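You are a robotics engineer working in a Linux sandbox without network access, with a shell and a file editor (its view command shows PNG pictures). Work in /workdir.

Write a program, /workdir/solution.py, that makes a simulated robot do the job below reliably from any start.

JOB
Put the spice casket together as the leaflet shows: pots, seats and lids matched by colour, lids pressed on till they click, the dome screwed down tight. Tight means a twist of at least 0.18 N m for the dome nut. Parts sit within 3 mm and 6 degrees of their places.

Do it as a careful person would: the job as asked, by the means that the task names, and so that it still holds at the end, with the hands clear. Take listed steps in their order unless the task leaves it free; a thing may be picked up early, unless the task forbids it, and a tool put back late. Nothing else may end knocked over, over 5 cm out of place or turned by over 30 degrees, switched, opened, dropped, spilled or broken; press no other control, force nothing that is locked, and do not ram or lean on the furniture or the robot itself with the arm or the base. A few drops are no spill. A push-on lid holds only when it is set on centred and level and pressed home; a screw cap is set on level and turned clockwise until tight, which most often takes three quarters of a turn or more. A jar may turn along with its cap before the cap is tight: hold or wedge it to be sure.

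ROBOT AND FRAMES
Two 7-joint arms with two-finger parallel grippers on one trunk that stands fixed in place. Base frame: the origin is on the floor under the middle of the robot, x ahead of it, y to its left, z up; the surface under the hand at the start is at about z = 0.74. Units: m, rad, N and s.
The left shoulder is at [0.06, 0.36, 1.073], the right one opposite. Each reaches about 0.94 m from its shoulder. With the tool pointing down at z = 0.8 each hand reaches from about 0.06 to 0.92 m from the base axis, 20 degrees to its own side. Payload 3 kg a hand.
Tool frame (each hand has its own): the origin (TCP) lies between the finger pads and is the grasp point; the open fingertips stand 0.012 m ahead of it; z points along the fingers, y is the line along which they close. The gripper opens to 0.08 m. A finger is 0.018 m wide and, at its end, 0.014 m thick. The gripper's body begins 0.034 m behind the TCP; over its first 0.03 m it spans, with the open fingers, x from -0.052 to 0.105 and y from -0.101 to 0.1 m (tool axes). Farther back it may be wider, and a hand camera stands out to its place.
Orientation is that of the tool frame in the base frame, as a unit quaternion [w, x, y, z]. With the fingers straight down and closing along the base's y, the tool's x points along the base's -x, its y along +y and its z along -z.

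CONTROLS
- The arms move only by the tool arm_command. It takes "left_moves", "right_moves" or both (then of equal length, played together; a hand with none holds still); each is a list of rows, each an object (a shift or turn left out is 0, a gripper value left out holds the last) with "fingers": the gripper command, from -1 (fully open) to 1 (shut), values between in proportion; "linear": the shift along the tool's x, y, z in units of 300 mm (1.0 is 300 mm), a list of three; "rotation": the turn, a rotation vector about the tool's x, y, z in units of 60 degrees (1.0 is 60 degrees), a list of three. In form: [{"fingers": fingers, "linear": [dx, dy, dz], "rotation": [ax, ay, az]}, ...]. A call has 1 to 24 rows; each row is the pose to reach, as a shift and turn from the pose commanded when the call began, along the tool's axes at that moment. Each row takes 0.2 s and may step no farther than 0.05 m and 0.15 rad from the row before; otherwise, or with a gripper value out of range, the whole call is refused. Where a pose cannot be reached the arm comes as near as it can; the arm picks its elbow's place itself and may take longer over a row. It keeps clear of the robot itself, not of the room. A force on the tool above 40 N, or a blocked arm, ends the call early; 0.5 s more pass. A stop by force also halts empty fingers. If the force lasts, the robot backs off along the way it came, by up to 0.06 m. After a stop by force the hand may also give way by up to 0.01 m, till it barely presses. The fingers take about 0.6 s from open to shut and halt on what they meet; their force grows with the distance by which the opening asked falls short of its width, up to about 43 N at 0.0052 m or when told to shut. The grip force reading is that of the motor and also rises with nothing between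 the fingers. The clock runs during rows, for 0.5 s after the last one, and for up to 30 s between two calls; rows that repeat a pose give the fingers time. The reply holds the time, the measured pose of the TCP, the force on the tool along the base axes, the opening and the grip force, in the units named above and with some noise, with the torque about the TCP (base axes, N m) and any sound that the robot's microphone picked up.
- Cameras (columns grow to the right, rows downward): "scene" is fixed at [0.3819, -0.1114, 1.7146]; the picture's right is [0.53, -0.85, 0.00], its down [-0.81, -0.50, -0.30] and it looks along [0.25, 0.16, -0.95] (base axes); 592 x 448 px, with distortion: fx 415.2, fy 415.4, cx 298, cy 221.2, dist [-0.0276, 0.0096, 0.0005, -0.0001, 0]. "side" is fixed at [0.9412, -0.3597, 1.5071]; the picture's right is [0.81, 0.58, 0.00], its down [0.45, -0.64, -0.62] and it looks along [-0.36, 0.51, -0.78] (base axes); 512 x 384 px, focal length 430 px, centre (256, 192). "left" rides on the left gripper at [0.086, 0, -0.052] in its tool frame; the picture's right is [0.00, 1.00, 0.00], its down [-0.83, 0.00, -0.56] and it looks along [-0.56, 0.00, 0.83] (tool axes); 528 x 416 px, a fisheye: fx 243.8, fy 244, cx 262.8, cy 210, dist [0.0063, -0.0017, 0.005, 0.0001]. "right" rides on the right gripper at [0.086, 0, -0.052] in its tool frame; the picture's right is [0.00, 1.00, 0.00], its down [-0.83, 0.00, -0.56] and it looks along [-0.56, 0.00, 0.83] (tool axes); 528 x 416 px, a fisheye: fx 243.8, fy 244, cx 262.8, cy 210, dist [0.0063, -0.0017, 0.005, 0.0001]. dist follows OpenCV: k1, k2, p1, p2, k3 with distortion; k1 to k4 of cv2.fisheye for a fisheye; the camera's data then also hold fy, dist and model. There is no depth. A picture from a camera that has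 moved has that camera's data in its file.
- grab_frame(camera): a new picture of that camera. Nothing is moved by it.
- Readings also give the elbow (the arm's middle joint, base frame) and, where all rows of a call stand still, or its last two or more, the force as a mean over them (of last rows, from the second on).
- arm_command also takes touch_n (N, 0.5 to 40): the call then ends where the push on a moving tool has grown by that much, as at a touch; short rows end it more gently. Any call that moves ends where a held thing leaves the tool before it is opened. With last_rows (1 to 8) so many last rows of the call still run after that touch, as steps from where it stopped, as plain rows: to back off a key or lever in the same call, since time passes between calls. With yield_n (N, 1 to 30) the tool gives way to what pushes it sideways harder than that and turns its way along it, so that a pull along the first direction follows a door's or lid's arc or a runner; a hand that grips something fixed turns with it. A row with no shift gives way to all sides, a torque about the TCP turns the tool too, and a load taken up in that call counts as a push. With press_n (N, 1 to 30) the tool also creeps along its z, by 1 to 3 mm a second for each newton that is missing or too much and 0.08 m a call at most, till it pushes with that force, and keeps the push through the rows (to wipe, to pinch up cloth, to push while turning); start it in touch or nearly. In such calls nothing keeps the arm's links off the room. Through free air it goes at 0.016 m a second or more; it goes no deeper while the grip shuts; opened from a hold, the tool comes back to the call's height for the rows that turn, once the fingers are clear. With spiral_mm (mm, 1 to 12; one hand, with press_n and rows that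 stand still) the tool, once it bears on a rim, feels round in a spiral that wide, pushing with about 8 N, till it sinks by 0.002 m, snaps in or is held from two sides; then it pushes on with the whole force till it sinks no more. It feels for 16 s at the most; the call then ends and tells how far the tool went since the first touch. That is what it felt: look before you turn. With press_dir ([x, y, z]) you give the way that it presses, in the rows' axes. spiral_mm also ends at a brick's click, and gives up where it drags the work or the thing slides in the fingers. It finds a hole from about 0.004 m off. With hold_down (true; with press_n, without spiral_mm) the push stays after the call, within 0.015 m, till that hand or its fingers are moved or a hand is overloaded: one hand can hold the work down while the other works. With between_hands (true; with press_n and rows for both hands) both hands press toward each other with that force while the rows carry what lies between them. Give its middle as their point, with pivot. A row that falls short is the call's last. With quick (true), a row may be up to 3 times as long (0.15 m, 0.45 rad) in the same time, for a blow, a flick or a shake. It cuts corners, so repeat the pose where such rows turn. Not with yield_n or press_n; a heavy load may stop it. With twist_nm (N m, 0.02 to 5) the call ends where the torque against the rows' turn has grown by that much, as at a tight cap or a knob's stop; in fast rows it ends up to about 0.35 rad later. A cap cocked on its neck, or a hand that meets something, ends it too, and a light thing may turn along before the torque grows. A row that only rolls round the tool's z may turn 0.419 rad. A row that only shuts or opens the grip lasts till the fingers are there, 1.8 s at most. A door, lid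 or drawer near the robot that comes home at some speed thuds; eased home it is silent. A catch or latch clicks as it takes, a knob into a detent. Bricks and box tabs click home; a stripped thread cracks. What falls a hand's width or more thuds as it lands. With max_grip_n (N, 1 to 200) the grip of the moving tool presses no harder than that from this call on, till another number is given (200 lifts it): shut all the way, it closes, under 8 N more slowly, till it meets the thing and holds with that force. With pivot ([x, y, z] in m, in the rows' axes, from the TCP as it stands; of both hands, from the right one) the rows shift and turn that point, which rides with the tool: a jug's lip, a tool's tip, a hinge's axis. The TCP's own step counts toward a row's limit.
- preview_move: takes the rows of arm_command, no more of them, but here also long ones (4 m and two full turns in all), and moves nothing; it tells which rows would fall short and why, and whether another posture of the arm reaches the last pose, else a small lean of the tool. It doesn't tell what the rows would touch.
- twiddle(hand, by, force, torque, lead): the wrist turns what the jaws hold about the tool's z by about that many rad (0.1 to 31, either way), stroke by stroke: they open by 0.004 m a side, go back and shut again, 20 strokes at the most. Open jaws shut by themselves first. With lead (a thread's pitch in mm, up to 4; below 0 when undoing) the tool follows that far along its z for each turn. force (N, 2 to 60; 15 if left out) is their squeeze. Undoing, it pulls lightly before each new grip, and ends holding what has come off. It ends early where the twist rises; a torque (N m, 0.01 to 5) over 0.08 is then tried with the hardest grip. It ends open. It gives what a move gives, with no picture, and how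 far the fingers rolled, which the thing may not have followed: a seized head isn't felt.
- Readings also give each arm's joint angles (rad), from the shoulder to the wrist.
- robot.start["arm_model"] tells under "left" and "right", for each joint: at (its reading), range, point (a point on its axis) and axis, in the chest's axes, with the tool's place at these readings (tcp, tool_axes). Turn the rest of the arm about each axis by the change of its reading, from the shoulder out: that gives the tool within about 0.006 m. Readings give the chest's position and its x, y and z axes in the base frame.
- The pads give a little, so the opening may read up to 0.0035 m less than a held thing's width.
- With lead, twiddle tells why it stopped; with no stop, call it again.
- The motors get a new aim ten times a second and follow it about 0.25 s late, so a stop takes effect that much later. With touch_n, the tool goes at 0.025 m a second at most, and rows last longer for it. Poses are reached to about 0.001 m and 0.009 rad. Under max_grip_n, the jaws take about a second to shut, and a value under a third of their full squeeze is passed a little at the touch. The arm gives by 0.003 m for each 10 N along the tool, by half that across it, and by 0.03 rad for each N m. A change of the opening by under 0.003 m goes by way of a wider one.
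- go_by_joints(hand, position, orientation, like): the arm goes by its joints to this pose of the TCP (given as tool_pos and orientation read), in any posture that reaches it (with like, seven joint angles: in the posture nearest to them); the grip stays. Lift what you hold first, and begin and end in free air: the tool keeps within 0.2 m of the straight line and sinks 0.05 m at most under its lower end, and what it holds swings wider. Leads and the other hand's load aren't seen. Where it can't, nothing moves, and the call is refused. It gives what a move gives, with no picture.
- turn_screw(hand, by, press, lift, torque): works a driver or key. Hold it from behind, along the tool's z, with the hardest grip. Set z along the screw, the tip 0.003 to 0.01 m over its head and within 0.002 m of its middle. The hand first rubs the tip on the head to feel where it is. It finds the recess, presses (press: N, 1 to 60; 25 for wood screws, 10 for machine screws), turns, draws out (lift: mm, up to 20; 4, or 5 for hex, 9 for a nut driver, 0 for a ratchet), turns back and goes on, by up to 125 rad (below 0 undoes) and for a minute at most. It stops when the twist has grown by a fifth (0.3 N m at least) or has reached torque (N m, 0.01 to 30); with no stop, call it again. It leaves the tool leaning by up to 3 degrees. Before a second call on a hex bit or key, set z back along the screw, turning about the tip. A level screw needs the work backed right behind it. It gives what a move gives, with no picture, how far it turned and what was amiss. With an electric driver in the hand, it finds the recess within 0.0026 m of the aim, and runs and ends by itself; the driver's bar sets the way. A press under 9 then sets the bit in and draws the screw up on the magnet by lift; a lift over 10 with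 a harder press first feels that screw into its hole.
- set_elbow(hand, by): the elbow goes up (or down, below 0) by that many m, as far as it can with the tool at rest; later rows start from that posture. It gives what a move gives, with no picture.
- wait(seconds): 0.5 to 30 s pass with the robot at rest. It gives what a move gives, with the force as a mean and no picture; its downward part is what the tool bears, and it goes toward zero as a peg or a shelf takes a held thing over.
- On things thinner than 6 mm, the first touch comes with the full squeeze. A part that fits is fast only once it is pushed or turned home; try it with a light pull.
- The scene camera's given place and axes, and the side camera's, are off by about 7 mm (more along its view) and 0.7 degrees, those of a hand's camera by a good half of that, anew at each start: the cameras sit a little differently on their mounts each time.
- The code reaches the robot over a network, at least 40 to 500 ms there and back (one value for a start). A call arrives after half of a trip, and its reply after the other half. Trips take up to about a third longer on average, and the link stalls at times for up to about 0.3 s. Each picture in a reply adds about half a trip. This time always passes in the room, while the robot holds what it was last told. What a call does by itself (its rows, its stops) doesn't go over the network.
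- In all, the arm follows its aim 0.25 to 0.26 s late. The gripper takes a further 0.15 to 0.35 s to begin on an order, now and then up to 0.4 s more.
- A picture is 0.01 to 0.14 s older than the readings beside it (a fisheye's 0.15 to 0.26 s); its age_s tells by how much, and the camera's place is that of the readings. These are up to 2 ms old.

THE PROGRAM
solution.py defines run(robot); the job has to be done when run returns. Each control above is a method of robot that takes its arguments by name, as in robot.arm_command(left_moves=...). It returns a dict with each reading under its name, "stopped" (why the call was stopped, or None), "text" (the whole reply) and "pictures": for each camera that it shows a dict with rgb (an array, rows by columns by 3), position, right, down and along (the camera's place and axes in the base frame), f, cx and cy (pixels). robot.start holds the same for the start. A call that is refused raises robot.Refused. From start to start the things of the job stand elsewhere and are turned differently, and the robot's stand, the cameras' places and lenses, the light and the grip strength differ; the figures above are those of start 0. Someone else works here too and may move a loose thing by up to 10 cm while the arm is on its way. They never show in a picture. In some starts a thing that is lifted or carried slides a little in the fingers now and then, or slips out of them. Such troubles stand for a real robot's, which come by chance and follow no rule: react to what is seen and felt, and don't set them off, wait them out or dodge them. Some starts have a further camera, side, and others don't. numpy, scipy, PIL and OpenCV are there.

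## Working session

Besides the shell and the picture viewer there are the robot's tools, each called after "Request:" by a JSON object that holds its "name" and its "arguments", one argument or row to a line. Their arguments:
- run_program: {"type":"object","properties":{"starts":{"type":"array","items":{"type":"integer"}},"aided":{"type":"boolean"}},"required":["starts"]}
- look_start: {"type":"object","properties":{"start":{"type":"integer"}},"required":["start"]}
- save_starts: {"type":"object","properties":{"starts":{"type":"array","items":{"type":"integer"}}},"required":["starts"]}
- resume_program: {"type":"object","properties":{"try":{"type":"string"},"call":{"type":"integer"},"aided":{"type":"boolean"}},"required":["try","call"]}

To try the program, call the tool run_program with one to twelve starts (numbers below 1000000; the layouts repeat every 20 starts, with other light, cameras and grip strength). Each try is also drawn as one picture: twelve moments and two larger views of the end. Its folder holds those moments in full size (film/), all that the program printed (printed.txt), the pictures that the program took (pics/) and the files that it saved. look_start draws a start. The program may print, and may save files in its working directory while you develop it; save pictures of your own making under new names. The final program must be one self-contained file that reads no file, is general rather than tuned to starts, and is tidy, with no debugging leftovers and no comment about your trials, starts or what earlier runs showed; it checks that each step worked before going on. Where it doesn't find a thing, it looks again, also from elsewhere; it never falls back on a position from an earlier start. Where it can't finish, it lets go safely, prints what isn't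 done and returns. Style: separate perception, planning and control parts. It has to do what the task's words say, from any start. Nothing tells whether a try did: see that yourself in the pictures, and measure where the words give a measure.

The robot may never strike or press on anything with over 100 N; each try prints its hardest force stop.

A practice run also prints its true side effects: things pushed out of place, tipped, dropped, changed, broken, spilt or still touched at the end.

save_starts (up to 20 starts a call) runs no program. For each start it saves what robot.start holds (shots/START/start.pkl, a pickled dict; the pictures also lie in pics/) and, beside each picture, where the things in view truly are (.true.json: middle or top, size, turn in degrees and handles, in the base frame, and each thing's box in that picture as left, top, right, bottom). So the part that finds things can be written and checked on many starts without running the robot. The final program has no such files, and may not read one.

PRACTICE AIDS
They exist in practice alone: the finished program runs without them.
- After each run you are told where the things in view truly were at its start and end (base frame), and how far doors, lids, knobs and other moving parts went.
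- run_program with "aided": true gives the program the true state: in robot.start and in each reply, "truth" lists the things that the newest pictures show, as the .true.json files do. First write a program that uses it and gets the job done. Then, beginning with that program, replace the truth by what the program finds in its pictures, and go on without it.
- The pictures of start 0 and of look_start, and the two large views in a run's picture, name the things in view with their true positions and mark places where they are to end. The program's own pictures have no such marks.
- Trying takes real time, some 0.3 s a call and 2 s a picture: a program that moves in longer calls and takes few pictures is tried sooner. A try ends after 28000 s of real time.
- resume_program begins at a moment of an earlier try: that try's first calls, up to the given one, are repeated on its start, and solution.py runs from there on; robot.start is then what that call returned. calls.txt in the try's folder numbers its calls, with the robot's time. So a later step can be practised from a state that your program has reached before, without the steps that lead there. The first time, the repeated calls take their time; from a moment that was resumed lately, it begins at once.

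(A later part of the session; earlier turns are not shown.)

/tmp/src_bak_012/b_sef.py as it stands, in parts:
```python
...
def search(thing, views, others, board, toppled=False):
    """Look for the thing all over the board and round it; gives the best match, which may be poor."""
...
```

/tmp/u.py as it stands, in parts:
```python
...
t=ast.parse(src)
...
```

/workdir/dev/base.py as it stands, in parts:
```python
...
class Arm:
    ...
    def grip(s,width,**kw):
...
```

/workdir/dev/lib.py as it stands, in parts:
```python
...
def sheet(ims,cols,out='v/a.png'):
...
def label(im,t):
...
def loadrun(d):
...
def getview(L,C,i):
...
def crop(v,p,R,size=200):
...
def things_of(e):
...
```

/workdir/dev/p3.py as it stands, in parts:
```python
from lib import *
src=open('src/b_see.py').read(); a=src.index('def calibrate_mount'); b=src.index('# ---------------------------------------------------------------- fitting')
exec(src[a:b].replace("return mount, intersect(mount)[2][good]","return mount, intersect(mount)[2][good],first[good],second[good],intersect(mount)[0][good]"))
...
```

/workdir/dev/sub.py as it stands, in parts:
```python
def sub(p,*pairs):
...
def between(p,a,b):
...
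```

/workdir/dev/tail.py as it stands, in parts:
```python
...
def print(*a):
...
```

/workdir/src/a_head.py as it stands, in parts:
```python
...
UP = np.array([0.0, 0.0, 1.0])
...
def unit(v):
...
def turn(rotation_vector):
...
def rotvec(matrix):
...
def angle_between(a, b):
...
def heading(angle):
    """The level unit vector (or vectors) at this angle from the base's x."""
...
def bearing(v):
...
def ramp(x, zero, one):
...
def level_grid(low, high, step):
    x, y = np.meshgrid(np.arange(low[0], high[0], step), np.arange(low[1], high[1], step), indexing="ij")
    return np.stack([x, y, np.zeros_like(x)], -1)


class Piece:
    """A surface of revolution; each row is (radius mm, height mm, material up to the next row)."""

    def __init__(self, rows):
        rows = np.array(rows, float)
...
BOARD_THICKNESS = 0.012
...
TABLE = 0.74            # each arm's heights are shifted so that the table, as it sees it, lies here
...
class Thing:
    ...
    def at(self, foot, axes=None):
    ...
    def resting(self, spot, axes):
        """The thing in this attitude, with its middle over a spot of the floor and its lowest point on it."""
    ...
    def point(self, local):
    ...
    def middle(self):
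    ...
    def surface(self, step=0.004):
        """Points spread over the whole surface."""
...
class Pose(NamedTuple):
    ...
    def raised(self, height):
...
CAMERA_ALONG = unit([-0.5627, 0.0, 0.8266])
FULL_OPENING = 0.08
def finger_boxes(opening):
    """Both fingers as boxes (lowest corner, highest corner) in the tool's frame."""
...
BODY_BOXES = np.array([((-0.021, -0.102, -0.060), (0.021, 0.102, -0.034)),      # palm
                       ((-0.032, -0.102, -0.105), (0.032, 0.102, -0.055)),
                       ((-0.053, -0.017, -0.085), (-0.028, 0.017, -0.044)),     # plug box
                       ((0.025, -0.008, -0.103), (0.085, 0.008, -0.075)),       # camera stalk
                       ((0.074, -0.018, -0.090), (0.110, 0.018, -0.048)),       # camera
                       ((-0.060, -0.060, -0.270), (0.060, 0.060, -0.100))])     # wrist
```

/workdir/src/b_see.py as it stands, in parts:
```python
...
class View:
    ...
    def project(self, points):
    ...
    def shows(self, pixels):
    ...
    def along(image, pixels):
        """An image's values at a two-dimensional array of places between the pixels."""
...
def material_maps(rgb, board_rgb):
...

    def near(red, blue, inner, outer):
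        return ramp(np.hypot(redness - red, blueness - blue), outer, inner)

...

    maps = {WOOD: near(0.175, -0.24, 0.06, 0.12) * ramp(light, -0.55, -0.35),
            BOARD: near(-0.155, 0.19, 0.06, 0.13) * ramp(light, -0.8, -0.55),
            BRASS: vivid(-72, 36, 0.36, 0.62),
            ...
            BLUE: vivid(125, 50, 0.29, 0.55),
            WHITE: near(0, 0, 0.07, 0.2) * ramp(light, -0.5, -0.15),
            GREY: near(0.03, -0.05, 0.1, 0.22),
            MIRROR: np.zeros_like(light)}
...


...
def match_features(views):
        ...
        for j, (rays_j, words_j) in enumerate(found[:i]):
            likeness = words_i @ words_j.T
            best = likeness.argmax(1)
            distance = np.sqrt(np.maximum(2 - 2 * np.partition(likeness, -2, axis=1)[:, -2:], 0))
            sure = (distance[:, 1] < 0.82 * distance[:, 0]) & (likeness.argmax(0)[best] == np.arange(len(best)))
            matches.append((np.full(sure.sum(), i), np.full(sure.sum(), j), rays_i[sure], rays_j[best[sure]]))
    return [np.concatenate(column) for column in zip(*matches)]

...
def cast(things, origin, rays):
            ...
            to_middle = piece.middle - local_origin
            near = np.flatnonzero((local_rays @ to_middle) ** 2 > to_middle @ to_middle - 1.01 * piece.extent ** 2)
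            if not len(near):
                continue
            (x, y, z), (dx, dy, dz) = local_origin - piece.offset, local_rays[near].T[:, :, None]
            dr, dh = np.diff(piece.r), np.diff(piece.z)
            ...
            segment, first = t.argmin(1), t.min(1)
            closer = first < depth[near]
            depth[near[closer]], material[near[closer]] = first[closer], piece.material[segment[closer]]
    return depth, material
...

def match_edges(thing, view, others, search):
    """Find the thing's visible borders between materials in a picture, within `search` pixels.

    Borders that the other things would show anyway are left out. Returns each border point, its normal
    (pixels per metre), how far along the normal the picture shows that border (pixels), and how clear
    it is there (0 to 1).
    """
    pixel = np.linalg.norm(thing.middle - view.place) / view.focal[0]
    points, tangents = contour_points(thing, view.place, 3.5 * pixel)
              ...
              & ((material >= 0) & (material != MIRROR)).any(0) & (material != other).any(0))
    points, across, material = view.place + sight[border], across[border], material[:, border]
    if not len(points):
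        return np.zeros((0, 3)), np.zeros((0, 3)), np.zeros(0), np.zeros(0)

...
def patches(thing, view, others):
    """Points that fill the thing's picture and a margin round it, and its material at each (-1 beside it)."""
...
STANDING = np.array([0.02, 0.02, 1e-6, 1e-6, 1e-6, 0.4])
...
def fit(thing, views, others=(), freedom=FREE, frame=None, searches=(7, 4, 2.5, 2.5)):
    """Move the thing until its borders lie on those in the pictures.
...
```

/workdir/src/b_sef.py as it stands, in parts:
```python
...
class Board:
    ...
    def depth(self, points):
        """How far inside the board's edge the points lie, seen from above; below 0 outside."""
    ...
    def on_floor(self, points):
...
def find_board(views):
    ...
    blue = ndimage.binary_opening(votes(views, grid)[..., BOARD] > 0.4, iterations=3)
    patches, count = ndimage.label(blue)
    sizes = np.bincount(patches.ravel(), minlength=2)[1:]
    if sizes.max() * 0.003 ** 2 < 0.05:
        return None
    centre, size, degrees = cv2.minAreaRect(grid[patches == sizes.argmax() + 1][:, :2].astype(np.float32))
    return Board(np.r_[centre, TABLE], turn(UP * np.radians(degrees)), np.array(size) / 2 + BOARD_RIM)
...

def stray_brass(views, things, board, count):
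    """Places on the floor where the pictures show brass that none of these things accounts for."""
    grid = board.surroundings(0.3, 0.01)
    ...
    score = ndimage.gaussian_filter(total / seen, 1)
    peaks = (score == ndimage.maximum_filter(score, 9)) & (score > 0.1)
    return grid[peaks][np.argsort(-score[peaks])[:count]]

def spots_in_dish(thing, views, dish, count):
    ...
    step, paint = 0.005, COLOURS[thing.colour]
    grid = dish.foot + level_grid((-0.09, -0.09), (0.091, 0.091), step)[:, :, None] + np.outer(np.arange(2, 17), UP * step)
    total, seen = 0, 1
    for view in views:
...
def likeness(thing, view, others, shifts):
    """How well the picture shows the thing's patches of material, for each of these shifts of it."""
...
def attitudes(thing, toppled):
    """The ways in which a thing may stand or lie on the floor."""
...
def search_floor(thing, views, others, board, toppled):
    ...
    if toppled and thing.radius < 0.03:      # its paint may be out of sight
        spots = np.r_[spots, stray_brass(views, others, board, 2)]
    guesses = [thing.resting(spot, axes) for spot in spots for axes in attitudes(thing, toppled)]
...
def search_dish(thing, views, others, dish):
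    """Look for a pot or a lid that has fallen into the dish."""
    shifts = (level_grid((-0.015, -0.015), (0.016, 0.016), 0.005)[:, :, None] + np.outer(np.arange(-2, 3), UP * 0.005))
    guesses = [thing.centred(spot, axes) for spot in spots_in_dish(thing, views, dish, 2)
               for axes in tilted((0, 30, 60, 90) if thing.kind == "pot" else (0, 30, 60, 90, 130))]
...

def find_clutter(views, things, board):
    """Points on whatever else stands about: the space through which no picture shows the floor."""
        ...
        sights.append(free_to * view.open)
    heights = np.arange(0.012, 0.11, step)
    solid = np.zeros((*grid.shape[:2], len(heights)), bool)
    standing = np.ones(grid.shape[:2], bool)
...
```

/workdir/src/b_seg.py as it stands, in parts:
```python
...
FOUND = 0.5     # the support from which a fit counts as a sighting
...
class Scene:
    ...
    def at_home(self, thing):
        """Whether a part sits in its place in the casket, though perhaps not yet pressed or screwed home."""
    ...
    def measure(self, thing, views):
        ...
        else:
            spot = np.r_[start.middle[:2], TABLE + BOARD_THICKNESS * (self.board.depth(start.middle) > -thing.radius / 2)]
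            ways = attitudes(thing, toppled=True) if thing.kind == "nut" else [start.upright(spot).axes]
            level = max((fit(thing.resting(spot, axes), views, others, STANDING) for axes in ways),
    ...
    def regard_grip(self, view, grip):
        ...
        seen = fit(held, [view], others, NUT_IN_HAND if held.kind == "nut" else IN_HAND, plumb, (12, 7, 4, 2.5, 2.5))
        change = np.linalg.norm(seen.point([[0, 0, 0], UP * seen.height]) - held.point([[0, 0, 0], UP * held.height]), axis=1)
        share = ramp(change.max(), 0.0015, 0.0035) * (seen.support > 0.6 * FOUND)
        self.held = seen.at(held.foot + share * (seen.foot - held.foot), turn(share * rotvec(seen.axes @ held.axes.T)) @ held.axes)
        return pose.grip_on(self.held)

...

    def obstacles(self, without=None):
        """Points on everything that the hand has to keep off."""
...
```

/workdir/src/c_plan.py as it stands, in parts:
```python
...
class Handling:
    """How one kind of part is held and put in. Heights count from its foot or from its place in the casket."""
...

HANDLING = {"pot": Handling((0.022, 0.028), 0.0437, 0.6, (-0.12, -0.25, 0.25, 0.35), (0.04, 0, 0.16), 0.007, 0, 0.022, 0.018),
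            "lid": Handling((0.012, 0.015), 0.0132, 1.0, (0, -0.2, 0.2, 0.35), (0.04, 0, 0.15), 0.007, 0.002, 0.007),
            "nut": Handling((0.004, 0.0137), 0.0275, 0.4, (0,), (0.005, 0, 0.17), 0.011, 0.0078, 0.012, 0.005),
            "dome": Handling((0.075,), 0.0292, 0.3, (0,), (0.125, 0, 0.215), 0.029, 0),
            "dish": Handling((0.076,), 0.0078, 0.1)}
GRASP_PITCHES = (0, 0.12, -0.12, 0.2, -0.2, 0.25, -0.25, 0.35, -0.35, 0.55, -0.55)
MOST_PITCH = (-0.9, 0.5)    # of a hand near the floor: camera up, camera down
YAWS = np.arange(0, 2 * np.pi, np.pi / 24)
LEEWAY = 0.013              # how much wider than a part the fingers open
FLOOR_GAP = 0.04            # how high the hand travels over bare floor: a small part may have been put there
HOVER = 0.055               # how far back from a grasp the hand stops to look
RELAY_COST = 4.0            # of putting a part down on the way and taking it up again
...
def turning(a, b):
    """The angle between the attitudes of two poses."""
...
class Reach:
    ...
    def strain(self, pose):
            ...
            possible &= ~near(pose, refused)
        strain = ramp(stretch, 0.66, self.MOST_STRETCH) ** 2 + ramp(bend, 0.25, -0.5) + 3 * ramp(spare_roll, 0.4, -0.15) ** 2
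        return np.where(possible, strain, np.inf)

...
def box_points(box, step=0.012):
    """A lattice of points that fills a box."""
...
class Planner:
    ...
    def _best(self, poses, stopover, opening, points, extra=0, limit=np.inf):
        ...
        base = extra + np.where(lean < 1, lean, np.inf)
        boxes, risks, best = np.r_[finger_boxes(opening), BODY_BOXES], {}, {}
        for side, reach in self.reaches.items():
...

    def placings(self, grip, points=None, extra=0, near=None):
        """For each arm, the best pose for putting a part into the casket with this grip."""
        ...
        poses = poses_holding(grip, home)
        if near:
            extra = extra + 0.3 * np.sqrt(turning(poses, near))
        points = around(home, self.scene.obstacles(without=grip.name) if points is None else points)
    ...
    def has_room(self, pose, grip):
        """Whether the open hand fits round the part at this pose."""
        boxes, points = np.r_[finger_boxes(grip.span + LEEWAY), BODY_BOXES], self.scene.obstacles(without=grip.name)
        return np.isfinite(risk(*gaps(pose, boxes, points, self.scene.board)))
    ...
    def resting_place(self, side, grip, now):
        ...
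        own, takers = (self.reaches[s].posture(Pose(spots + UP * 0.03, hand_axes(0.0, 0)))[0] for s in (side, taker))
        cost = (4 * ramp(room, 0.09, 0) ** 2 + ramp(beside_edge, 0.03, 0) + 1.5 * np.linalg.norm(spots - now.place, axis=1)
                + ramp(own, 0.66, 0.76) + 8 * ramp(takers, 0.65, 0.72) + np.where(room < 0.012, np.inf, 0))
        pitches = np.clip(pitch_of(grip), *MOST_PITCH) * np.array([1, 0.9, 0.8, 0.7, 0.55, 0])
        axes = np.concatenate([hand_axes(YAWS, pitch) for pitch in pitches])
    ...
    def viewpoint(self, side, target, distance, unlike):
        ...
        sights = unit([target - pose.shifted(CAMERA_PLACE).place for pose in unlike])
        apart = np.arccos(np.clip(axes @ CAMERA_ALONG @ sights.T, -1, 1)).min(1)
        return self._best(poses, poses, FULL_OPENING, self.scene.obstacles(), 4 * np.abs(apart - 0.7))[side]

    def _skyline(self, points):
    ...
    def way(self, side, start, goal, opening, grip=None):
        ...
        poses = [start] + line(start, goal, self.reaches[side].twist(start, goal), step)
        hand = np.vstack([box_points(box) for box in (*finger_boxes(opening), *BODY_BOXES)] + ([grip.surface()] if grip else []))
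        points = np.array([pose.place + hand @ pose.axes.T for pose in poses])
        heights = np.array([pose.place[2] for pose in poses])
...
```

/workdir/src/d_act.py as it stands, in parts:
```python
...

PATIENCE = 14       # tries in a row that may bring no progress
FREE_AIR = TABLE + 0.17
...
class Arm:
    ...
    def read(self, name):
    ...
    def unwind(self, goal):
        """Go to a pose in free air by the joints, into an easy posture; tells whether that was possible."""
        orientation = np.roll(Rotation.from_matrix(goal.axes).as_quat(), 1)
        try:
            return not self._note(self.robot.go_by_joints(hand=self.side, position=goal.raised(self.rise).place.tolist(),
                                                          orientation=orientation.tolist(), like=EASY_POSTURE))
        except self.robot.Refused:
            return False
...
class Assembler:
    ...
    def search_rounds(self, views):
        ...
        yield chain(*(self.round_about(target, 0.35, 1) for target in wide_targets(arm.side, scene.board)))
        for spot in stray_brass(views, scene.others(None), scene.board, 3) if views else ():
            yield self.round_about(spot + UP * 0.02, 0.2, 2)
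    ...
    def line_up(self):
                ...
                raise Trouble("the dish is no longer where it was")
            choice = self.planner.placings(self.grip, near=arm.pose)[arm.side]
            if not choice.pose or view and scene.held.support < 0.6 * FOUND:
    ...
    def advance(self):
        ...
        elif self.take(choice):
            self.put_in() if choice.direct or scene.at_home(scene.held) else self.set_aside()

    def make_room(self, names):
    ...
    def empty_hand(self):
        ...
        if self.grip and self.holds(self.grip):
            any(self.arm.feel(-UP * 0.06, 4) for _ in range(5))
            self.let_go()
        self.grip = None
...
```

```bash
cd /workdir && cp -r src src_bak_ctx2 && cat > /tmp/e.py <<'E'
exec(open('/workdir/dev/sub.py').read())
sub('src/b_see.py',
("    def near(red, blue, inner, outer):","    def tinted(red, blue, inner, outer):"),
("WOOD: near(0.175","WOOD: tinted(0.175"),("BOARD: near(-0.155","BOARD: tinted(-0.155"),("WHITE: near(0, 0","WHITE: tinted(0, 0"),("GREY: near(0.03","GREY: tinted(0.03"),
("""            likeness = words_i @ words_j.T
            best = likeness.argmax(1)
            distance = np.sqrt(np.maximum(2 - 2 * np.partition(likeness, -2, axis=1)[:, -2:], 0))
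            sure = (distance[:, 1] < 0.82 * distance[:, 0]) & (likeness.argmax(0)[best] == np.arange(len(best)))
""","""            overlap = words_i @ words_j.T
            best = overlap.argmax(1)
            distance = np.sqrt(np.maximum(2 - 2 * np.partition(overlap, -2, axis=1)[:, -2:], 0))
            sure = (distance[:, 1] < 0.82 * distance[:, 0]) & (overlap.argmax(0)[best] == np.arange(len(best)))
"""),
("""            near = np.flatnonzero((local_rays @ to_middle) ** 2 > to_middle @ to_middle - 1.01 * piece.extent ** 2)
            if not len(near):
""","""            aimed = np.flatnonzero((local_rays @ to_middle) ** 2 > to_middle @ to_middle - 1.01 * piece.extent ** 2)
            if not len(aimed):
"""),
("local_rays[near].T","local_rays[aimed].T"),
("""            closer = first < depth[near]
            depth[near[closer]], material[near[closer]] =""","""            closer = first < depth[aimed]
            depth[aimed[closer]], material[aimed[closer]] ="""),
('''def match_edges(thing, view, others, search):
    """Find the thing's visible borders between materials in a picture, within `search` pixels.

    Borders that the other things would show anyway are left out. Returns each border point, its normal
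    (pixels per metre), how far along the normal the picture shows that border (pixels), and how clear
    it is there (0 to 1).
    """
''','''def visible_borders(thing, view, others):
    """The thing's borders between materials in a view, but for those that the other things would show anyway.

    Returns each border point, a step of one pixel across the border, and the materials on its two sides.
    """
'''),
("""    points, across, material = view.place + sight[border], across[border], material[:, border]
    if not len(points):
""",'''    return view.place + sight[border], across[border], material[:, border]


def match_edges(thing, view, others, search):
    """Find the thing's borders in a picture, within `search` pixels of where they are expected.

    Returns each border point, its normal (pixels per metre), how far along the normal the picture shows
    that border (pixels), and how clear it is there (0 to 1).
    """
    points, across, material = visible_borders(thing, view, others)
    if not len(points):
'''))
sub('src/b_sef.py',
("""    patches, count = ndimage.label(blue)
    sizes = np.bincount(patches.ravel(), minlength=2)[1:]
""","""    labels = ndimage.label(blue)[0]
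    sizes = np.bincount(labels.ravel(), minlength=2)[1:]
"""),
("grid[patches == sizes","grid[labels == sizes"),
("""    grid = dish.foot + level_grid((-0.09, -0.09), (0.091, 0.091), step)[:, :, None] + np.outer(np.arange(2, 17), UP * step)
""","""    grid = dish.foot + layers(level_grid((-0.09, -0.09), (0.091, 0.091), step), step * np.arange(2, 17))
"""),
("""    shifts = (level_grid((-0.015, -0.015), (0.016, 0.016), 0.005)[:, :, None] + np.outer(np.arange(-2, 3), UP * 0.005))
""","""    shifts = layers(level_grid((-0.015, -0.015), (0.016, 0.016), 0.005), 0.005 * np.arange(-2, 3))
"""),
("    heights = np.arange(0.012, 0.11, step)\n","    heights = np.arange(0.012, CLUTTER_TOP, step)\n"),
("def find_clutter(","CLUTTER_TOP = 0.11      # how high over the floor the pictures can tell clutter from free space\n\n\ndef find_clutter("),
)
sub('src/a_head.py',
('''    return np.stack([x, y, np.zeros_like(x)], -1)
''','''    return np.stack([x, y, np.zeros_like(x)], -1)


def layers(points, heights):
    """Each of the points, raised by each of the heights."""
    return points[..., None, :] + np.outer(heights, UP)
'''))
sub('src/b_seg.py',
("""            spot = np.r_[start.middle[:2], TABLE + BOARD_THICKNESS * (self.board.depth(start.middle) > -thing.radius / 2)]
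""","""            on_board = self.board.depth(start.middle) > -thing.radius / 2
            spot = np.r_[start.middle[:2], TABLE + BOARD_THICKNESS * on_board]
"""),
("""        change = np.linalg.norm(seen.point([[0, 0, 0], UP * seen.height]) - held.point([[0, 0, 0], UP * held.height]), axis=1)
        share = ramp(change.max(), 0.0015, 0.0035) * (seen.support > 0.6 * FOUND)
        self.held = seen.at(held.foot + share * (seen.foot - held.foot), turn(share * rotvec(seen.axes @ held.axes.T)) @ held.axes)
""","""        ends = np.outer([0, held.height], UP)
        change = np.linalg.norm(seen.point(ends) - held.point(ends), axis=1).max()
        share = ramp(change, 0.0015, 0.0035) * (seen.support > 0.6 * FOUND)
        swung = turn(share * rotvec(seen.axes @ held.axes.T))
        self.held = seen.at(held.foot + share * (seen.foot - held.foot), swung @ held.axes)
"""),
('''    def obstacles(self, without=None):''','''    def tall_clutter(self):
        """The top of the clutter that was not seen to end."""
        return self.clutter[self.clutter[:, 2] > TABLE + CLUTTER_TOP - 0.01]

    def hiding_places(self, views, count):
        """Places out in the open where the pictures show brass that no known thing accounts for."""
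        tall = cKDTree(self.tall_clutter()[:, :2])
        spots = stray_brass(views, self.others(None), self.board)
        return spots[tall.query(spots[:, :2])[0] > 0.01][:count]

    def obstacles(self, without=None):'''))
sub('src/b_sef.py',
("def stray_brass(views, things, board, count):\n    \"\"\"Places on the floor where the pictures show brass that none of these things accounts for.\"\"\"",
 "def stray_brass(views, things, board):\n    \"\"\"Places on the floor that show brass which none of these things accounts for, the clearest first.\"\"\""),
("""(score > 0.1)
    return grid[peaks][np.argsort(-score[peaks])[:count]]""","""(score > 0.1)
    return grid[peaks][np.argsort(-score[peaks])]"""),
("stray_brass(views, others, board, 2)]","stray_brass(views, others, board)[:2]]"))
sub('src/c_plan.py',
(between('src/c_plan.py','HANDLING = {"pot"','GRASP_PITCHES'),'''HANDLING = {
    "pot": Handling(tip_levels=(0.022, 0.028), width=0.0437, rights_from=0.6, pitches=(-0.12, -0.25, 0.25, 0.35),
                    lookout=(0.04, 0, 0.16), entry=0.007, waist=0.022, end_hold=0.018),
    "lid": Handling(tip_levels=(0.012, 0.015), width=0.0132, rights_from=1.0, pitches=(0, -0.2, 0.2, 0.35),
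                    lookout=(0.04, 0, 0.15), entry=0.007, bearing=0.002, waist=0.007),
    "nut": Handling(tip_levels=(0.004, 0.0137), width=0.0275, rights_from=0.4, pitches=(0,),
                    lookout=(0.005, 0, 0.17), entry=0.011, bearing=0.0078, waist=0.012, end_hold=0.005),
    "dome": Handling(tip_levels=(0.075,), width=0.0292, rights_from=0.3, pitches=(0,),
                     lookout=(0.125, 0, 0.215), entry=0.029),
    "dish": Handling(tip_levels=(0.076,), width=0.0078, rights_from=0.1)}
'''),
("""        strain = ramp(stretch, 0.66, self.MOST_STRETCH) ** 2 + ramp(bend, 0.25, -0.5) + 3 * ramp(spare_roll, 0.4, -0.15) ** 2
""","""        strain = (ramp(stretch, 0.66, self.MOST_STRETCH) ** 2 + ramp(bend, 0.25, -0.5)
                  + 3 * ramp(spare_roll, 0.4, -0.15) ** 2)
"""),
("def placings(self, grip, points=None, extra=0, near=None):","def placings(self, grip, points=None, extra=0, now=None):"),
("""        if near:
            extra = extra + 0.3 * np.sqrt(turning(poses, near))""","""        if now:
            extra = extra + 0.3 * np.sqrt(turning(poses, now))"""),
("""        cost = (4 * ramp(room, 0.09, 0) ** 2 + ramp(beside_edge, 0.03, 0) + 1.5 * np.linalg.norm(spots - now.place, axis=1)
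                + ramp(own, 0.66, 0.76) + 8 * ramp(takers, 0.65, 0.72) + np.where(room < 0.012, np.inf, 0))
""","""        cost = (4 * ramp(room, 0.09, 0) ** 2 + np.where(room < 0.012, np.inf, 0) + ramp(beside_edge, 0.03, 0)
                + 1.5 * np.linalg.norm(spots - now.place, axis=1)
                + ramp(own, 0.66, 0.76) + 8 * ramp(takers, 0.65, 0.72))
"""),
("""        apart = np.arccos(np.clip(axes @ CAMERA_ALONG @ sights.T, -1, 1)).min(1)
        return self._best(poses, poses, FULL_OPENING, self.scene.obstacles(), 4 * np.abs(apart - 0.7))[side]
""","""        novelty = np.arccos(np.clip(axes @ CAMERA_ALONG @ sights.T, -1, 1)).min(1)
        unknown = layers(self.scene.tall_clutter()[::2], np.arange(0.03, 0.2, 0.03)).reshape(-1, 3)
        points = np.r_[self.scene.obstacles(), unknown]
        return self._best(poses, poses, FULL_OPENING, points, 4 * np.abs(novelty - 0.7))[side]
"""),
("""        hand = np.vstack([box_points(box) for box in (*finger_boxes(opening), *BODY_BOXES)] + ([grip.surface()] if grip else []))
""","""        hand = np.vstack([box_points(box) for box in hand_boxes(opening)] + ([grip.surface()] if grip else []))
"""),
("boxes, risks, best = np.r_[finger_boxes(opening), BODY_BOXES], {}, {}","boxes, risks, best = hand_boxes(opening), {}, {}"),
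("boxes, points = np.r_[finger_boxes(grip.span + LEEWAY), BODY_BOXES], self","boxes, points = hand_boxes(grip.span + LEEWAY), self"))
open('src/a_head.py','a').write('''

def hand_boxes(opening):
    return np.r_[finger_boxes(opening), BODY_BOXES]
''')
sub('src/d_act.py',
("self.planner.placings(self.grip, near=arm.pose)","self.planner.placings(self.grip, now=arm.pose)"),
("""        orientation = np.roll(Rotation.from_matrix(goal.axes).as_quat(), 1)
        try:
            return not self._note(self.robot.go_by_joints(hand=self.side, position=goal.raised(self.rise).place.tolist(),
                                                          orientation=orientation.tolist(), like=EASY_POSTURE))
""","""        position = goal.raised(self.rise).place.tolist()
        orientation = np.roll(Rotation.from_matrix(goal.axes).as_quat(), 1).tolist()
        try:
            return not self._note(self.robot.go_by_joints(hand=self.side, position=position, orientation=orientation,
                                                          like=EASY_POSTURE))
"""),
("for spot in stray_brass(views, scene.others(None), scene.board, 3) if views else ():","for spot in scene.hiding_places(views, 3) if views else ():"),
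("PATIENCE = 14 ","PATIENCE = 22 "),
("""            self.put_in() if choice.direct or scene.at_home(scene.held) else self.set_aside()
""","""            if choice.direct or scene.at_home(scene.held):
                self.put_in()
            else:
                self.set_aside()
"""),
("""            any(self.arm.feel(-UP * 0.06, 4) for _ in range(5))
""","""            for _ in range(5):
                if self.arm.feel(-UP * 0.06, 4):
                    break
"""))
E
python /tmp/e.py && ./mk.sh "" && python /tmp/u.py; awk 'length>120{print FILENAME":"FNR": "length}' src/*.py
cat > /tmp/p.py <<'E'
exec(open('/workdir/dev/lib.py').read())
import re
rows=[]
for s in (99,110,109):
    L,C=loadrun(f'024_start{s}')
    idx=[i for i,e in enumerate(L) if e['tag']=='cal']; V=[getview(L,C,i) for i in idx]; b=find_board(V)
    pics=[]; seq=[]; took=False
    for l in open(f'runs/024_start{s}/log.txt'):
        if 'TAKE nut' in l: pics=[]; took=True
        m=re.search(r'picture (\d+)',l)
        if m: pics.append(int(m[1]))
        if 'SEE nut' in l:
            if took and len(pics)==2: seq.append(pics[:])
            took=False
    for p in seq:
        T={}
        for i in range(p[-1]+1):T.update(things_of(L[i]))
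        rows.append((s,p,b,T,[getview(L,C,i) for i in p]))
res=[]
for s,p,b,T,V in rows:
    n=T['nut']
    if n.true_tilt<20: continue
    others=[t for k,t in T.items() if k!='nut' and t.true_tilt<3]
    spot=b.on_floor(n.true_mid)
    F=[fit(n.resting(spot,a),V,others,STANDING) for a in attitudes(n,True)]
    F.sort(key=lambda f:-f.support); out=[]
    for f in F:
        if not any(angle_between(f.axis,g.axis)<0.2 for g in out): out.append(f)
    print(s,p,'true',n.true_tilt,n.true_yaw,(n.true_mid*1000).round(),' | '.join(f'{np.degrees(f.tilt):.0f}/{np.degrees(bearing(f.axis)):.0f} {f.support:.2f} e{np.linalg.norm((f.middle-n.true_mid)[:2])*1000:.1f}' for f in out[:4]),flush=True)
E
OMP_NUM_THREADS=1 python /tmp/p.py
```

```text
2170 solution.py
never read: ['_', '__init__']
99 [20, 21] true 138 121.0 [688. -90. 765.] 138/37 0.61 e1.3 | 138/171 0.61 e4.2 | 48/-113 0.61 e4.0 | 138/82 0.59 e3.6
99 [25, 26] true 138 130.0 [483. 189. 753.] 0/-93 0.38 e5.3 | 48/-32 0.36 e0.7 | 90/-11 0.34 e1.1 | 138/69 0.34 e2.5
99 [27, 28] true 138 130.0 [509. 185. 753.] 138/23 0.43 e3.2 | 48/-130 0.43 e1.7 | 48/110 0.43 e3.7 | 48/128 0.42 e3.0
99 [30, 31] true 137 130.0 [537. 181. 752.] 138/-6 0.45 e0.3 | 48/-98 0.45 e3.3 | 138/56 0.44 e1.8 | 138/155 0.43 e4.3
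99 [32, 33] true 137 130.0 [537. 181. 752.] 138/30 0.74 e2.4 | 48/-152 0.70 e3.2 | 48/-94 0.69 e2.0 | 138/-25 0.68 e1.1
99 [34, 35] true 137 130.0 [537. 181. 752.] 138/-4 0.78 e1.7 | 48/-167 0.78 e3.7 | 48/-90 0.75 e2.4 | 48/165 0.73 e3.5
99 [37, 38] true 137 130.0 [537. 181. 752.] 48/-53 0.56 e1.8 | 48/14 0.56 e1.5 | 48/-74 0.55 e3.0 | 138/176 0.55 e4.0
99 [39, 40] true 137 130.0 [537. 181. 752.] 48/-154 0.82 e3.7 | 138/125 0.81 e4.1 | 138/35 0.81 e2.6 | 138/-6 0.77 e1.2
99 [42, 43] true 137 130.0 [537. 181. 752.] 138/-19 0.73 e1.7 | 48/157 0.70 e3.5 | 48/137 0.69 e3.7 | 48/93 0.65 e3.6
99 [45, 46] true 137 130.0 [537. 181. 752.] 48/159 0.75 e3.7 | 138/-24 0.75 e1.2 | 138/23 0.74 e3.0 | 48/-160 0.72 e3.3
99 [49, 50] true 137 130.0 [537. 181. 752.] 48/-160 0.75 e3.3 | 138/21 0.73 e2.8 | 48/158 0.70 e3.7 | 138/-25 0.68 e1.2
99 [52, 53] true 137 130.0 [537. 181. 752.] 138/-26 0.79 e1.4 | 48/167 0.72 e3.4 | 48/137 0.67 e4.0 | 138/24 0.64 e3.1
99 [55, 56] true 137 130.0 [537. 181. 752.] 138/21 0.76 e3.0 | 48/-162 0.74 e3.3 | 48/-99 0.72 e1.9 | 138/-32 0.72 e1.0
99 [58, 59] true 137 130.0 [537. 181. 752.] 48/166 0.73 e3.5 | 138/-16 0.72 e1.7 | 138/67 0.69 e3.3 | 48/133 0.68 e3.9
110 [25, 26] true 138 13.0 [ 574. -134.  753.] 90/-32 0.38 e1.1 | 138/-30 0.37 e0.7 | 48/50 0.35 e4.0 | 48/-19 0.35 e1.2
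110 [28, 29] true 137 12.0 [ 587. -143.  752.] 138/-29 0.81 e1.4 | 48/-25 0.65 e1.3 | 138/-99 0.63 e3.8 | 138/52 0.61 e1.8
110 [31, 32] true 137 12.0 [ 587. -143.  752.] 138/-21 0.67 e0.8 | 48/168 0.61 e3.9 | 48/-170 0.58 e4.0 | 138/-101 0.58 e2.0
110 [34, 35] true 137 12.0 [ 587. -143.  752.] 138/-32 0.72 e1.7 | 48/-17 0.69 e1.0 | 138/-175 0.67 e4.7 | 138/160 0.67 e4.5
110 [38, 39] true 137 12.0 [ 587. -143.  752.] 138/-37 0.69 e1.7 | 138/-170 0.67 e4.5 | 138/164 0.66 e4.4 | 48/17 0.64 e0.8
110 [43, 44] true 90 -25.0 [506. -95. 754.] 90/65 0.75 e1.1 | 90/-126 0.71 e7.9 | 138/-123 0.68 e5.8 | 48/89 0.68 e1.5
110 [48, 49] true 48 -67.0 [506. -87. 756.] 48/75 0.65 e1.0 | 138/-113 0.65 e6.2 | 138/-165 0.63 e5.8 | 138/132 0.62 e3.4
110 [55, 56] true 138 -174.0 [ 631. -135.  765.] 48/162 0.68 e3.6 | 138/127 0.67 e2.4 | 138/60 0.67 e1.1 | 138/29 0.66 e1.8
110 [57, 58] true 138 -174.0 [ 631. -135.  765.] 138/46 0.74 e1.4 | 48/102 0.69 e1.8 | 90/-27 0.65 e5.0 | 138/-53 0.64 e4.6
110 [60, 61] true 138 -174.0 [ 631. -135.  765.] 138/42 0.72 e0.6 | 138/-27 0.61 e3.3 | 138/-129 0.60 e4.0 | 138/120 0.59 e2.3
110 [65, 66] true 90 113.0 [503. -88. 754.] 48/-16 0.76 e2.1 | 90/-158 0.73 e7.3 | 138/-132 0.73 e5.7 | 138/160 0.72 e4.9
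110 [67, 68] true 90 113.0 [503. -88. 754.] 90/22 0.78 e0.8 | 48/-2 0.72 e1.8 | 48/54 0.69 e1.1 | 90/-160 0.66 e7.1
110 [70, 71] true 90 113.0 [503. -88. 754.] 90/24 0.80 e0.4 | 138/-170 0.72 e5.3 | 90/-158 0.71 e7.6 | 138/138 0.66 e4.8
110 [77, 78] true 90 -90.0 [433. 177. 754.] 90/1 0.74 e1.2 | 48/59 0.71 e2.2 | 138/166 0.69 e4.6 | 138/-132 0.67 e5.7
110 [81, 82] true 90 -90.0 [433. 177. 754.] 48/61 0.75 e2.1 | 90/-1 0.73 e1.4 | 138/-125 0.72 e5.3 | 48/-24 0.71 e1.8
110 [92, 93] true 138 -46.0 [ 520. -138.  753.] 138/-82 0.43 e1.2 | 90/-83 0.37 e1.6 | 138/-4 0.36 e3.2 | 48/47 0.33 e4.6
110 [97, 98] true 90 -1.0 [506. -88. 754.] 138/168 0.68 e5.4 | 138/143 0.67 e5.8 | 48/-100 0.66 e1.2 | 138/78 0.65 e6.3
110 [102, 103] true 48 27.0 [502. -70. 756.] 48/157 0.77 e0.9 | 138/114 0.62 e2.8 | 138/161 0.61 e0.8 | 138/-17 0.60 e4.8
110 [104, 105] true 48 27.0 [502. -70. 756.] 48/161 0.77 e0.4 | 138/-7 0.73 e5.7 | 138/24 0.73 e5.8 | 48/177 0.68 e1.0
110 [114, 115] true 90 -130.0 [ 638. -100.  766.] 90/-43 0.69 e0.7 | 138/9 0.62 e2.8 | 138/65 0.62 e4.6 | 48/61 0.61 e5.0
110 [119, 120] true 90 -127.0 [504. -83. 754.] 90/-37 0.79 e0.3 | 48/-48 0.77 e1.0 | 138/137 0.73 e5.5 | 90/-168 0.70 e7.3
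109 [23, 24] true 90 -110.0 [ 434. -152.  754.] 90/162 0.77 e0.3 | 138/-22 0.75 e5.3 | 90/-16 0.73 e7.9 | 48/162 0.69 e0.3
109 [31, 32] true 48 41.0 [530. -36. 768.] 48/-29 0.76 e0.3 | 138/146 0.68 e4.7 | 138/55 0.64 e3.1 | 90/117 0.62 e5.8
```

```bash
cd /workdir && cat > /tmp/p.py <<'E'
exec(open('/workdir/dev/lib.py').read())
ims=[]
for s,ps in ((99,[20,21,32,33,34,35,39,40,42,43,49,50,55,56]),(110,[28,29,34,35,43,44,48,49,55,56,60,61,65,66,70,71,97,98,102,103,114,115])):
    L,C=loadrun(f'024_start{s}')
    for i in ps:
        T={}
        for j in range(i+1):T.update(things_of(L[j]))
        n=T['nut']; im=crop(getview(L,C,i),n.true_mid,0.026,130); im=np.clip(im*1.4,0,255).astype(np.uint8)
        ims.append(label(im,f'{s}.{i} {n.true_tilt}'))
sheet(ims,9)
E
OMP_NUM_THREADS=1 python /tmp/p.py
```

```text
(no output)
```

View /workdir/v/a.png

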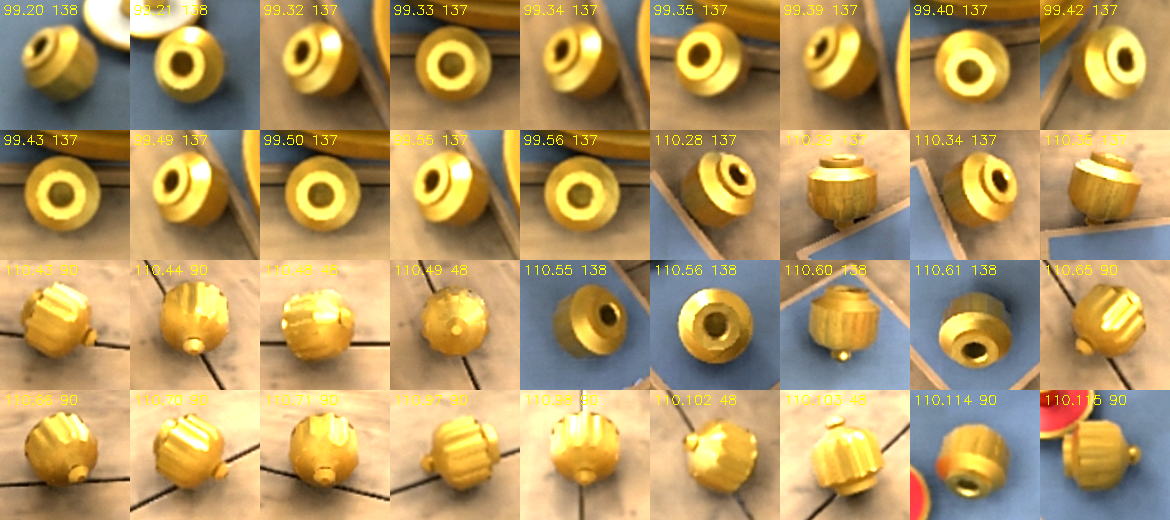

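```bash
cd /workdir && cat > /tmp/p.py <<'E'
exec(open('/workdir/dev/lib.py').read())
import re
def hole_shows(nut, views):
    rings = np.multiply.outer([0.001, 0.003, 0.0065, 0.008], heading(np.arange(0, 2 * np.pi, np.pi / 8)))
    evidence = 0
    for view in views:
        pixels = view.project(nut.point(rings))
        if unit(nut.foot - view.place) @ nut.axis > 0.35 and view.shows(pixels).all():
            level = np.log(view.along(view.rgb, pixels).mean(-1) + 10)
            evidence += np.clip((np.quantile(level[2:], 0.3) - np.quantile(level[:2], 0.7) - 0.1) / 0.2, -1, 1)
    return evidence
rows=[]
for s in (99,110,109):
    L,C=loadrun(f'024_start{s}')
    idx=[i for i,e in enumerate(L) if e['tag']=='cal']; V=[getview(L,C,i) for i in idx]; b=find_board(V)
    pics=[]; seq=[]; took=False
    for l in open(f'runs/024_start{s}/log.txt'):
        if 'TAKE nut' in l: pics=[]; took=True
        m=re.search(r'picture (\d+)',l)
        if m: pics.append(int(m[1]))
        if 'SEE nut' in l:
            if took and len(pics)==2: seq.append(pics[:])
            took=False
    for p in seq:
        T={}
        for i in range(p[-1]+1):T.update(things_of(L[i]))
        rows.append((s,p,b,T,[getview(L,C,i) for i in p]))
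for s,p,b,T,V in rows:
    n=T['nut']
    others=[t for k,t in T.items() if k!='nut' and t.true_tilt<3]
    spot=b.on_floor(n.true_mid)
    F=[fit(n.resting(spot,a),V,others,STANDING) for a in attitudes(n,True)]
    for f in F: f.h=hole_shows(f,V)
    F.sort(key=lambda f:-f.support-0.08*f.h); out=[]
    for f in F:
        if not any(angle_between(f.axis,g.axis)<0.2 for g in out): out.append(f)
    print('OK ' if abs(np.degrees(out[0].tilt)-n.true_tilt)<10 else 'BAD',s,p,'true',n.true_tilt,' | '.join(f'{np.degrees(f.tilt):.0f}/{np.degrees(bearing(f.axis)):.0f} {f.support:.2f} h{f.h:.1f} e{np.linalg.norm((f.middle-n.true_mid)[:2])*1000:.1f}' for f in out[:3]),flush=True)
E
OMP_NUM_THREADS=1 python /tmp/p.py
```

```text
OK  99 [17, 18] true 0 0/166 0.83 h0.0 e0.9 | 48/138 0.71 h0.0 e3.7 | 90/156 0.67 h0.0 e4.2
OK  99 [20, 21] true 138 138/37 0.61 h1.0 e1.3 | 48/-113 0.61 h0.0 e4.0 | 48/-155 0.59 h0.0 e4.0
BAD 99 [25, 26] true 138 0/-93 0.38 h0.0 e5.3 | 48/-32 0.36 h0.0 e0.7 | 90/-11 0.34 h0.0 e1.1
BAD 99 [27, 28] true 138 48/-130 0.43 h0.0 e1.7 | 48/110 0.43 h0.0 e3.7 | 48/128 0.42 h0.0 e3.0
BAD 99 [30, 31] true 137 48/-98 0.45 h0.0 e3.3 | 0/77 0.42 h0.0 e2.6 | 48/51 0.41 h0.0 e1.9
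OK  99 [32, 33] true 137 138/-25 0.68 h2.0 e1.1 | 48/-152 0.70 h0.0 e3.2 | 48/-94 0.69 h0.0 e2.0
OK  99 [34, 35] true 137 138/-4 0.78 h2.0 e1.7 | 48/-167 0.78 h0.0 e3.7 | 48/-90 0.75 h0.0 e2.4
BAD 99 [37, 38] true 137 48/-53 0.56 h0.0 e1.8 | 48/14 0.56 h0.0 e1.5 | 48/-74 0.55 h0.0 e3.0
OK  99 [39, 40] true 137 138/-6 0.77 h2.0 e1.2 | 48/-154 0.82 h0.0 e3.7 | 48/-137 0.77 h0.0 e3.2
OK  99 [42, 43] true 137 138/-19 0.73 h2.0 e1.7 | 138/23 0.62 h1.9 e2.8 | 48/157 0.70 h0.0 e3.5
OK  99 [45, 46] true 137 138/-24 0.75 h2.0 e1.2 | 48/159 0.75 h0.0 e3.7 | 48/-160 0.72 h0.0 e3.3
OK  99 [49, 50] true 137 138/-25 0.68 h2.0 e1.2 | 48/-160 0.75 h0.0 e3.3 | 138/21 0.73 h0.0 e2.8
OK  99 [52, 53] true 137 138/-18 0.71 h2.0 e1.6 | 48/167 0.72 h0.0 e3.4 | 138/24 0.64 h0.7 e3.1
OK  99 [55, 56] true 137 138/-32 0.72 h2.0 e1.0 | 138/21 0.76 h0.0 e3.0 | 48/-162 0.74 h0.0 e3.3
OK  99 [58, 59] true 137 138/-16 0.72 h2.0 e1.7 | 48/166 0.73 h0.0 e3.5 | 138/24 0.62 h1.1 e3.0
OK  110 [17, 18] true 0 0/-5 0.87 h0.0 e0.9 | 48/176 0.69 h0.0 e3.6 | 48/-114 0.64 h0.0 e3.0
OK  110 [20, 21] true 9 0/103 0.79 h0.0 e1.3 | 48/150 0.70 h0.0 e2.3 | 48/61 0.57 h0.0 e3.1
OK  110 [22, 23] true 9 0/142 0.71 h0.0 e1.2 | 48/-137 0.69 h0.0 e2.9 | 48/152 0.63 h0.0 e2.9
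BAD 110 [25, 26] true 138 90/-32 0.38 h0.0 e1.1 | 48/50 0.35 h0.0 e4.0 | 48/-19 0.35 h0.0 e1.2
OK  110 [28, 29] true 137 138/-29 0.81 h1.0 e1.4 | 48/-25 0.65 h0.0 e1.3 | 48/153 0.60 h0.0 e3.9
OK  110 [31, 32] true 137 138/-21 0.67 h2.0 e0.8 | 48/168 0.61 h0.0 e3.9 | 48/-170 0.58 h0.0 e4.0
OK  110 [34, 35] true 137 138/-32 0.72 h1.0 e1.7 | 48/-17 0.69 h0.0 e1.0 | 48/9 0.66 h0.0 e0.7
OK  110 [38, 39] true 137 138/-37 0.69 h1.0 e1.7 | 48/17 0.64 h0.0 e0.8 | 48/-13 0.64 h0.0 e0.7
OK  110 [43, 44] true 90 90/65 0.75 h0.0 e1.1 | 48/89 0.68 h0.0 e1.5 | 48/17 0.66 h0.0 e3.2
OK  110 [48, 49] true 48 48/75 0.65 h0.0 e1.0 | 48/-52 0.60 h0.0 e5.6 | 48/10 0.59 h0.0 e3.2
OK  110 [52, 53] true 0 0/9 0.82 h0.0 e0.4 | 48/92 0.65 h0.0 e3.6 | 48/164 0.63 h0.0 e3.2
OK  110 [55, 56] true 138 138/60 0.67 h2.0 e1.1 | 138/29 0.66 h2.0 e1.8 | 48/162 0.68 h0.0 e3.6
OK  110 [57, 58] true 138 138/46 0.74 h2.0 e1.4 | 48/102 0.69 h0.0 e1.8 | 48/161 0.63 h0.0 e3.6
OK  110 [60, 61] true 138 138/42 0.72 h1.0 e0.6 | 48/52 0.59 h0.0 e0.8 | 48/-132 0.57 h0.0 e4.7
BAD 110 [65, 66] true 90 48/-16 0.76 h0.0 e2.1 | 48/56 0.70 h0.0 e1.3 | 90/23 0.68 h0.0 e0.5
OK  110 [67, 68] true 90 90/22 0.78 h0.0 e0.8 | 48/-2 0.72 h0.0 e1.8 | 48/54 0.69 h0.0 e1.1
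OK  110 [70, 71] true 90 90/24 0.80 h0.0 e0.4 | 48/-12 0.64 h0.0 e2.1 | 90/-158 0.71 h-1.0 e7.6
OK  110 [77, 78] true 90 90/1 0.74 h0.0 e1.2 | 48/59 0.71 h0.0 e2.2 | 48/27 0.64 h0.0 e0.1
BAD 110 [81, 82] true 90 48/61 0.75 h0.0 e2.1 | 90/-1 0.73 h0.0 e1.4 | 48/-24 0.71 h0.0 e1.8
OK  110 [89, 90] true 0 0/-147 0.84 h0.0 e0.8 | 48/105 0.66 h0.0 e3.1 | 90/157 0.61 h0.0 e3.6
BAD 110 [92, 93] true 138 90/-83 0.37 h0.0 e1.6 | 138/-82 0.43 h-1.0 e1.2 | 48/47 0.33 h0.0 e4.6
BAD 110 [97, 98] true 90 48/-100 0.66 h0.0 e1.2 | 48/173 0.65 h0.0 e5.2 | 48/-22 0.65 h0.0 e3.8
OK  110 [102, 103] true 48 48/157 0.77 h0.0 e0.9 | 48/175 0.59 h0.0 e0.9 | 48/-62 0.59 h0.0 e3.6
OK  110 [104, 105] true 48 48/161 0.77 h0.0 e0.4 | 48/177 0.68 h0.0 e1.0 | 48/-95 0.65 h0.0 e4.3
OK  110 [108, 109] true 0 0/-11 0.81 h0.0 e0.8 | 48/-126 0.63 h0.0 e4.1 | 48/-165 0.61 h0.0 e4.1
OK  110 [111, 112] true 0 0/-16 0.83 h0.0 e1.3 | 48/-58 0.67 h0.0 e2.4 | 48/-124 0.62 h0.0 e3.3
OK  110 [114, 115] true 90 90/-43 0.69 h1.0 e0.7 | 48/61 0.61 h0.0 e5.0 | 48/170 0.58 h0.0 e4.9
OK  110 [119, 120] true 90 90/-37 0.79 h0.0 e0.3 | 48/-48 0.77 h0.0 e1.0 | 48/17 0.67 h0.0 e2.8
OK  110 [124, 125] true 0 0/61 0.80 h0.0 e1.3 | 48/-118 0.63 h0.0 e3.4 | 90/-127 0.62 h0.0 e3.8
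OK  110 [130, 131] true 0 0/-126 0.86 h0.0 e0.6 | 90/-16 0.64 h0.0 e4.3 | 48/2 0.64 h0.0 e3.8
OK  110 [133, 134] true 0 0/-55 0.81 h0.0 e1.1 | 48/-5 0.65 h0.0 e2.8 | 48/-83 0.63 h0.0 e3.5
OK  109 [17, 18] true 0 0/-123 0.83 h0.0 e0.4 | 48/44 0.62 h0.0 e3.8 | 90/-13 0.61 h0.0 e4.9
OK  109 [20, 21] true 0 0/-71 0.76 h0.0 e0.7 | 90/-94 0.63 h0.0 e4.1 | 48/-144 0.61 h0.0 e4.4
OK  109 [23, 24] true 90 90/162 0.77 h0.0 e0.3 | 48/162 0.69 h0.0 e0.3 | 90/-16 0.73 h-1.0 e7.9
OK  109 [28, 29] true 0 0/-64 0.88 h0.0 e0.7 | 48/-146 0.64 h0.0 e3.5 | 48/130 0.61 h0.0 e2.6
OK  109 [31, 32] true 48 48/-29 0.76 h0.0 e0.3 | 138/-97 0.55 h0.0 e3.2 | 48/23 0.55 h0.0 e3.0
OK  109 [35, 36] true 0 0/-127 0.85 h0.0 e0.1 | 48/165 0.61 h0.0 e4.0 | 90/174 0.59 h0.0 e4.3
```

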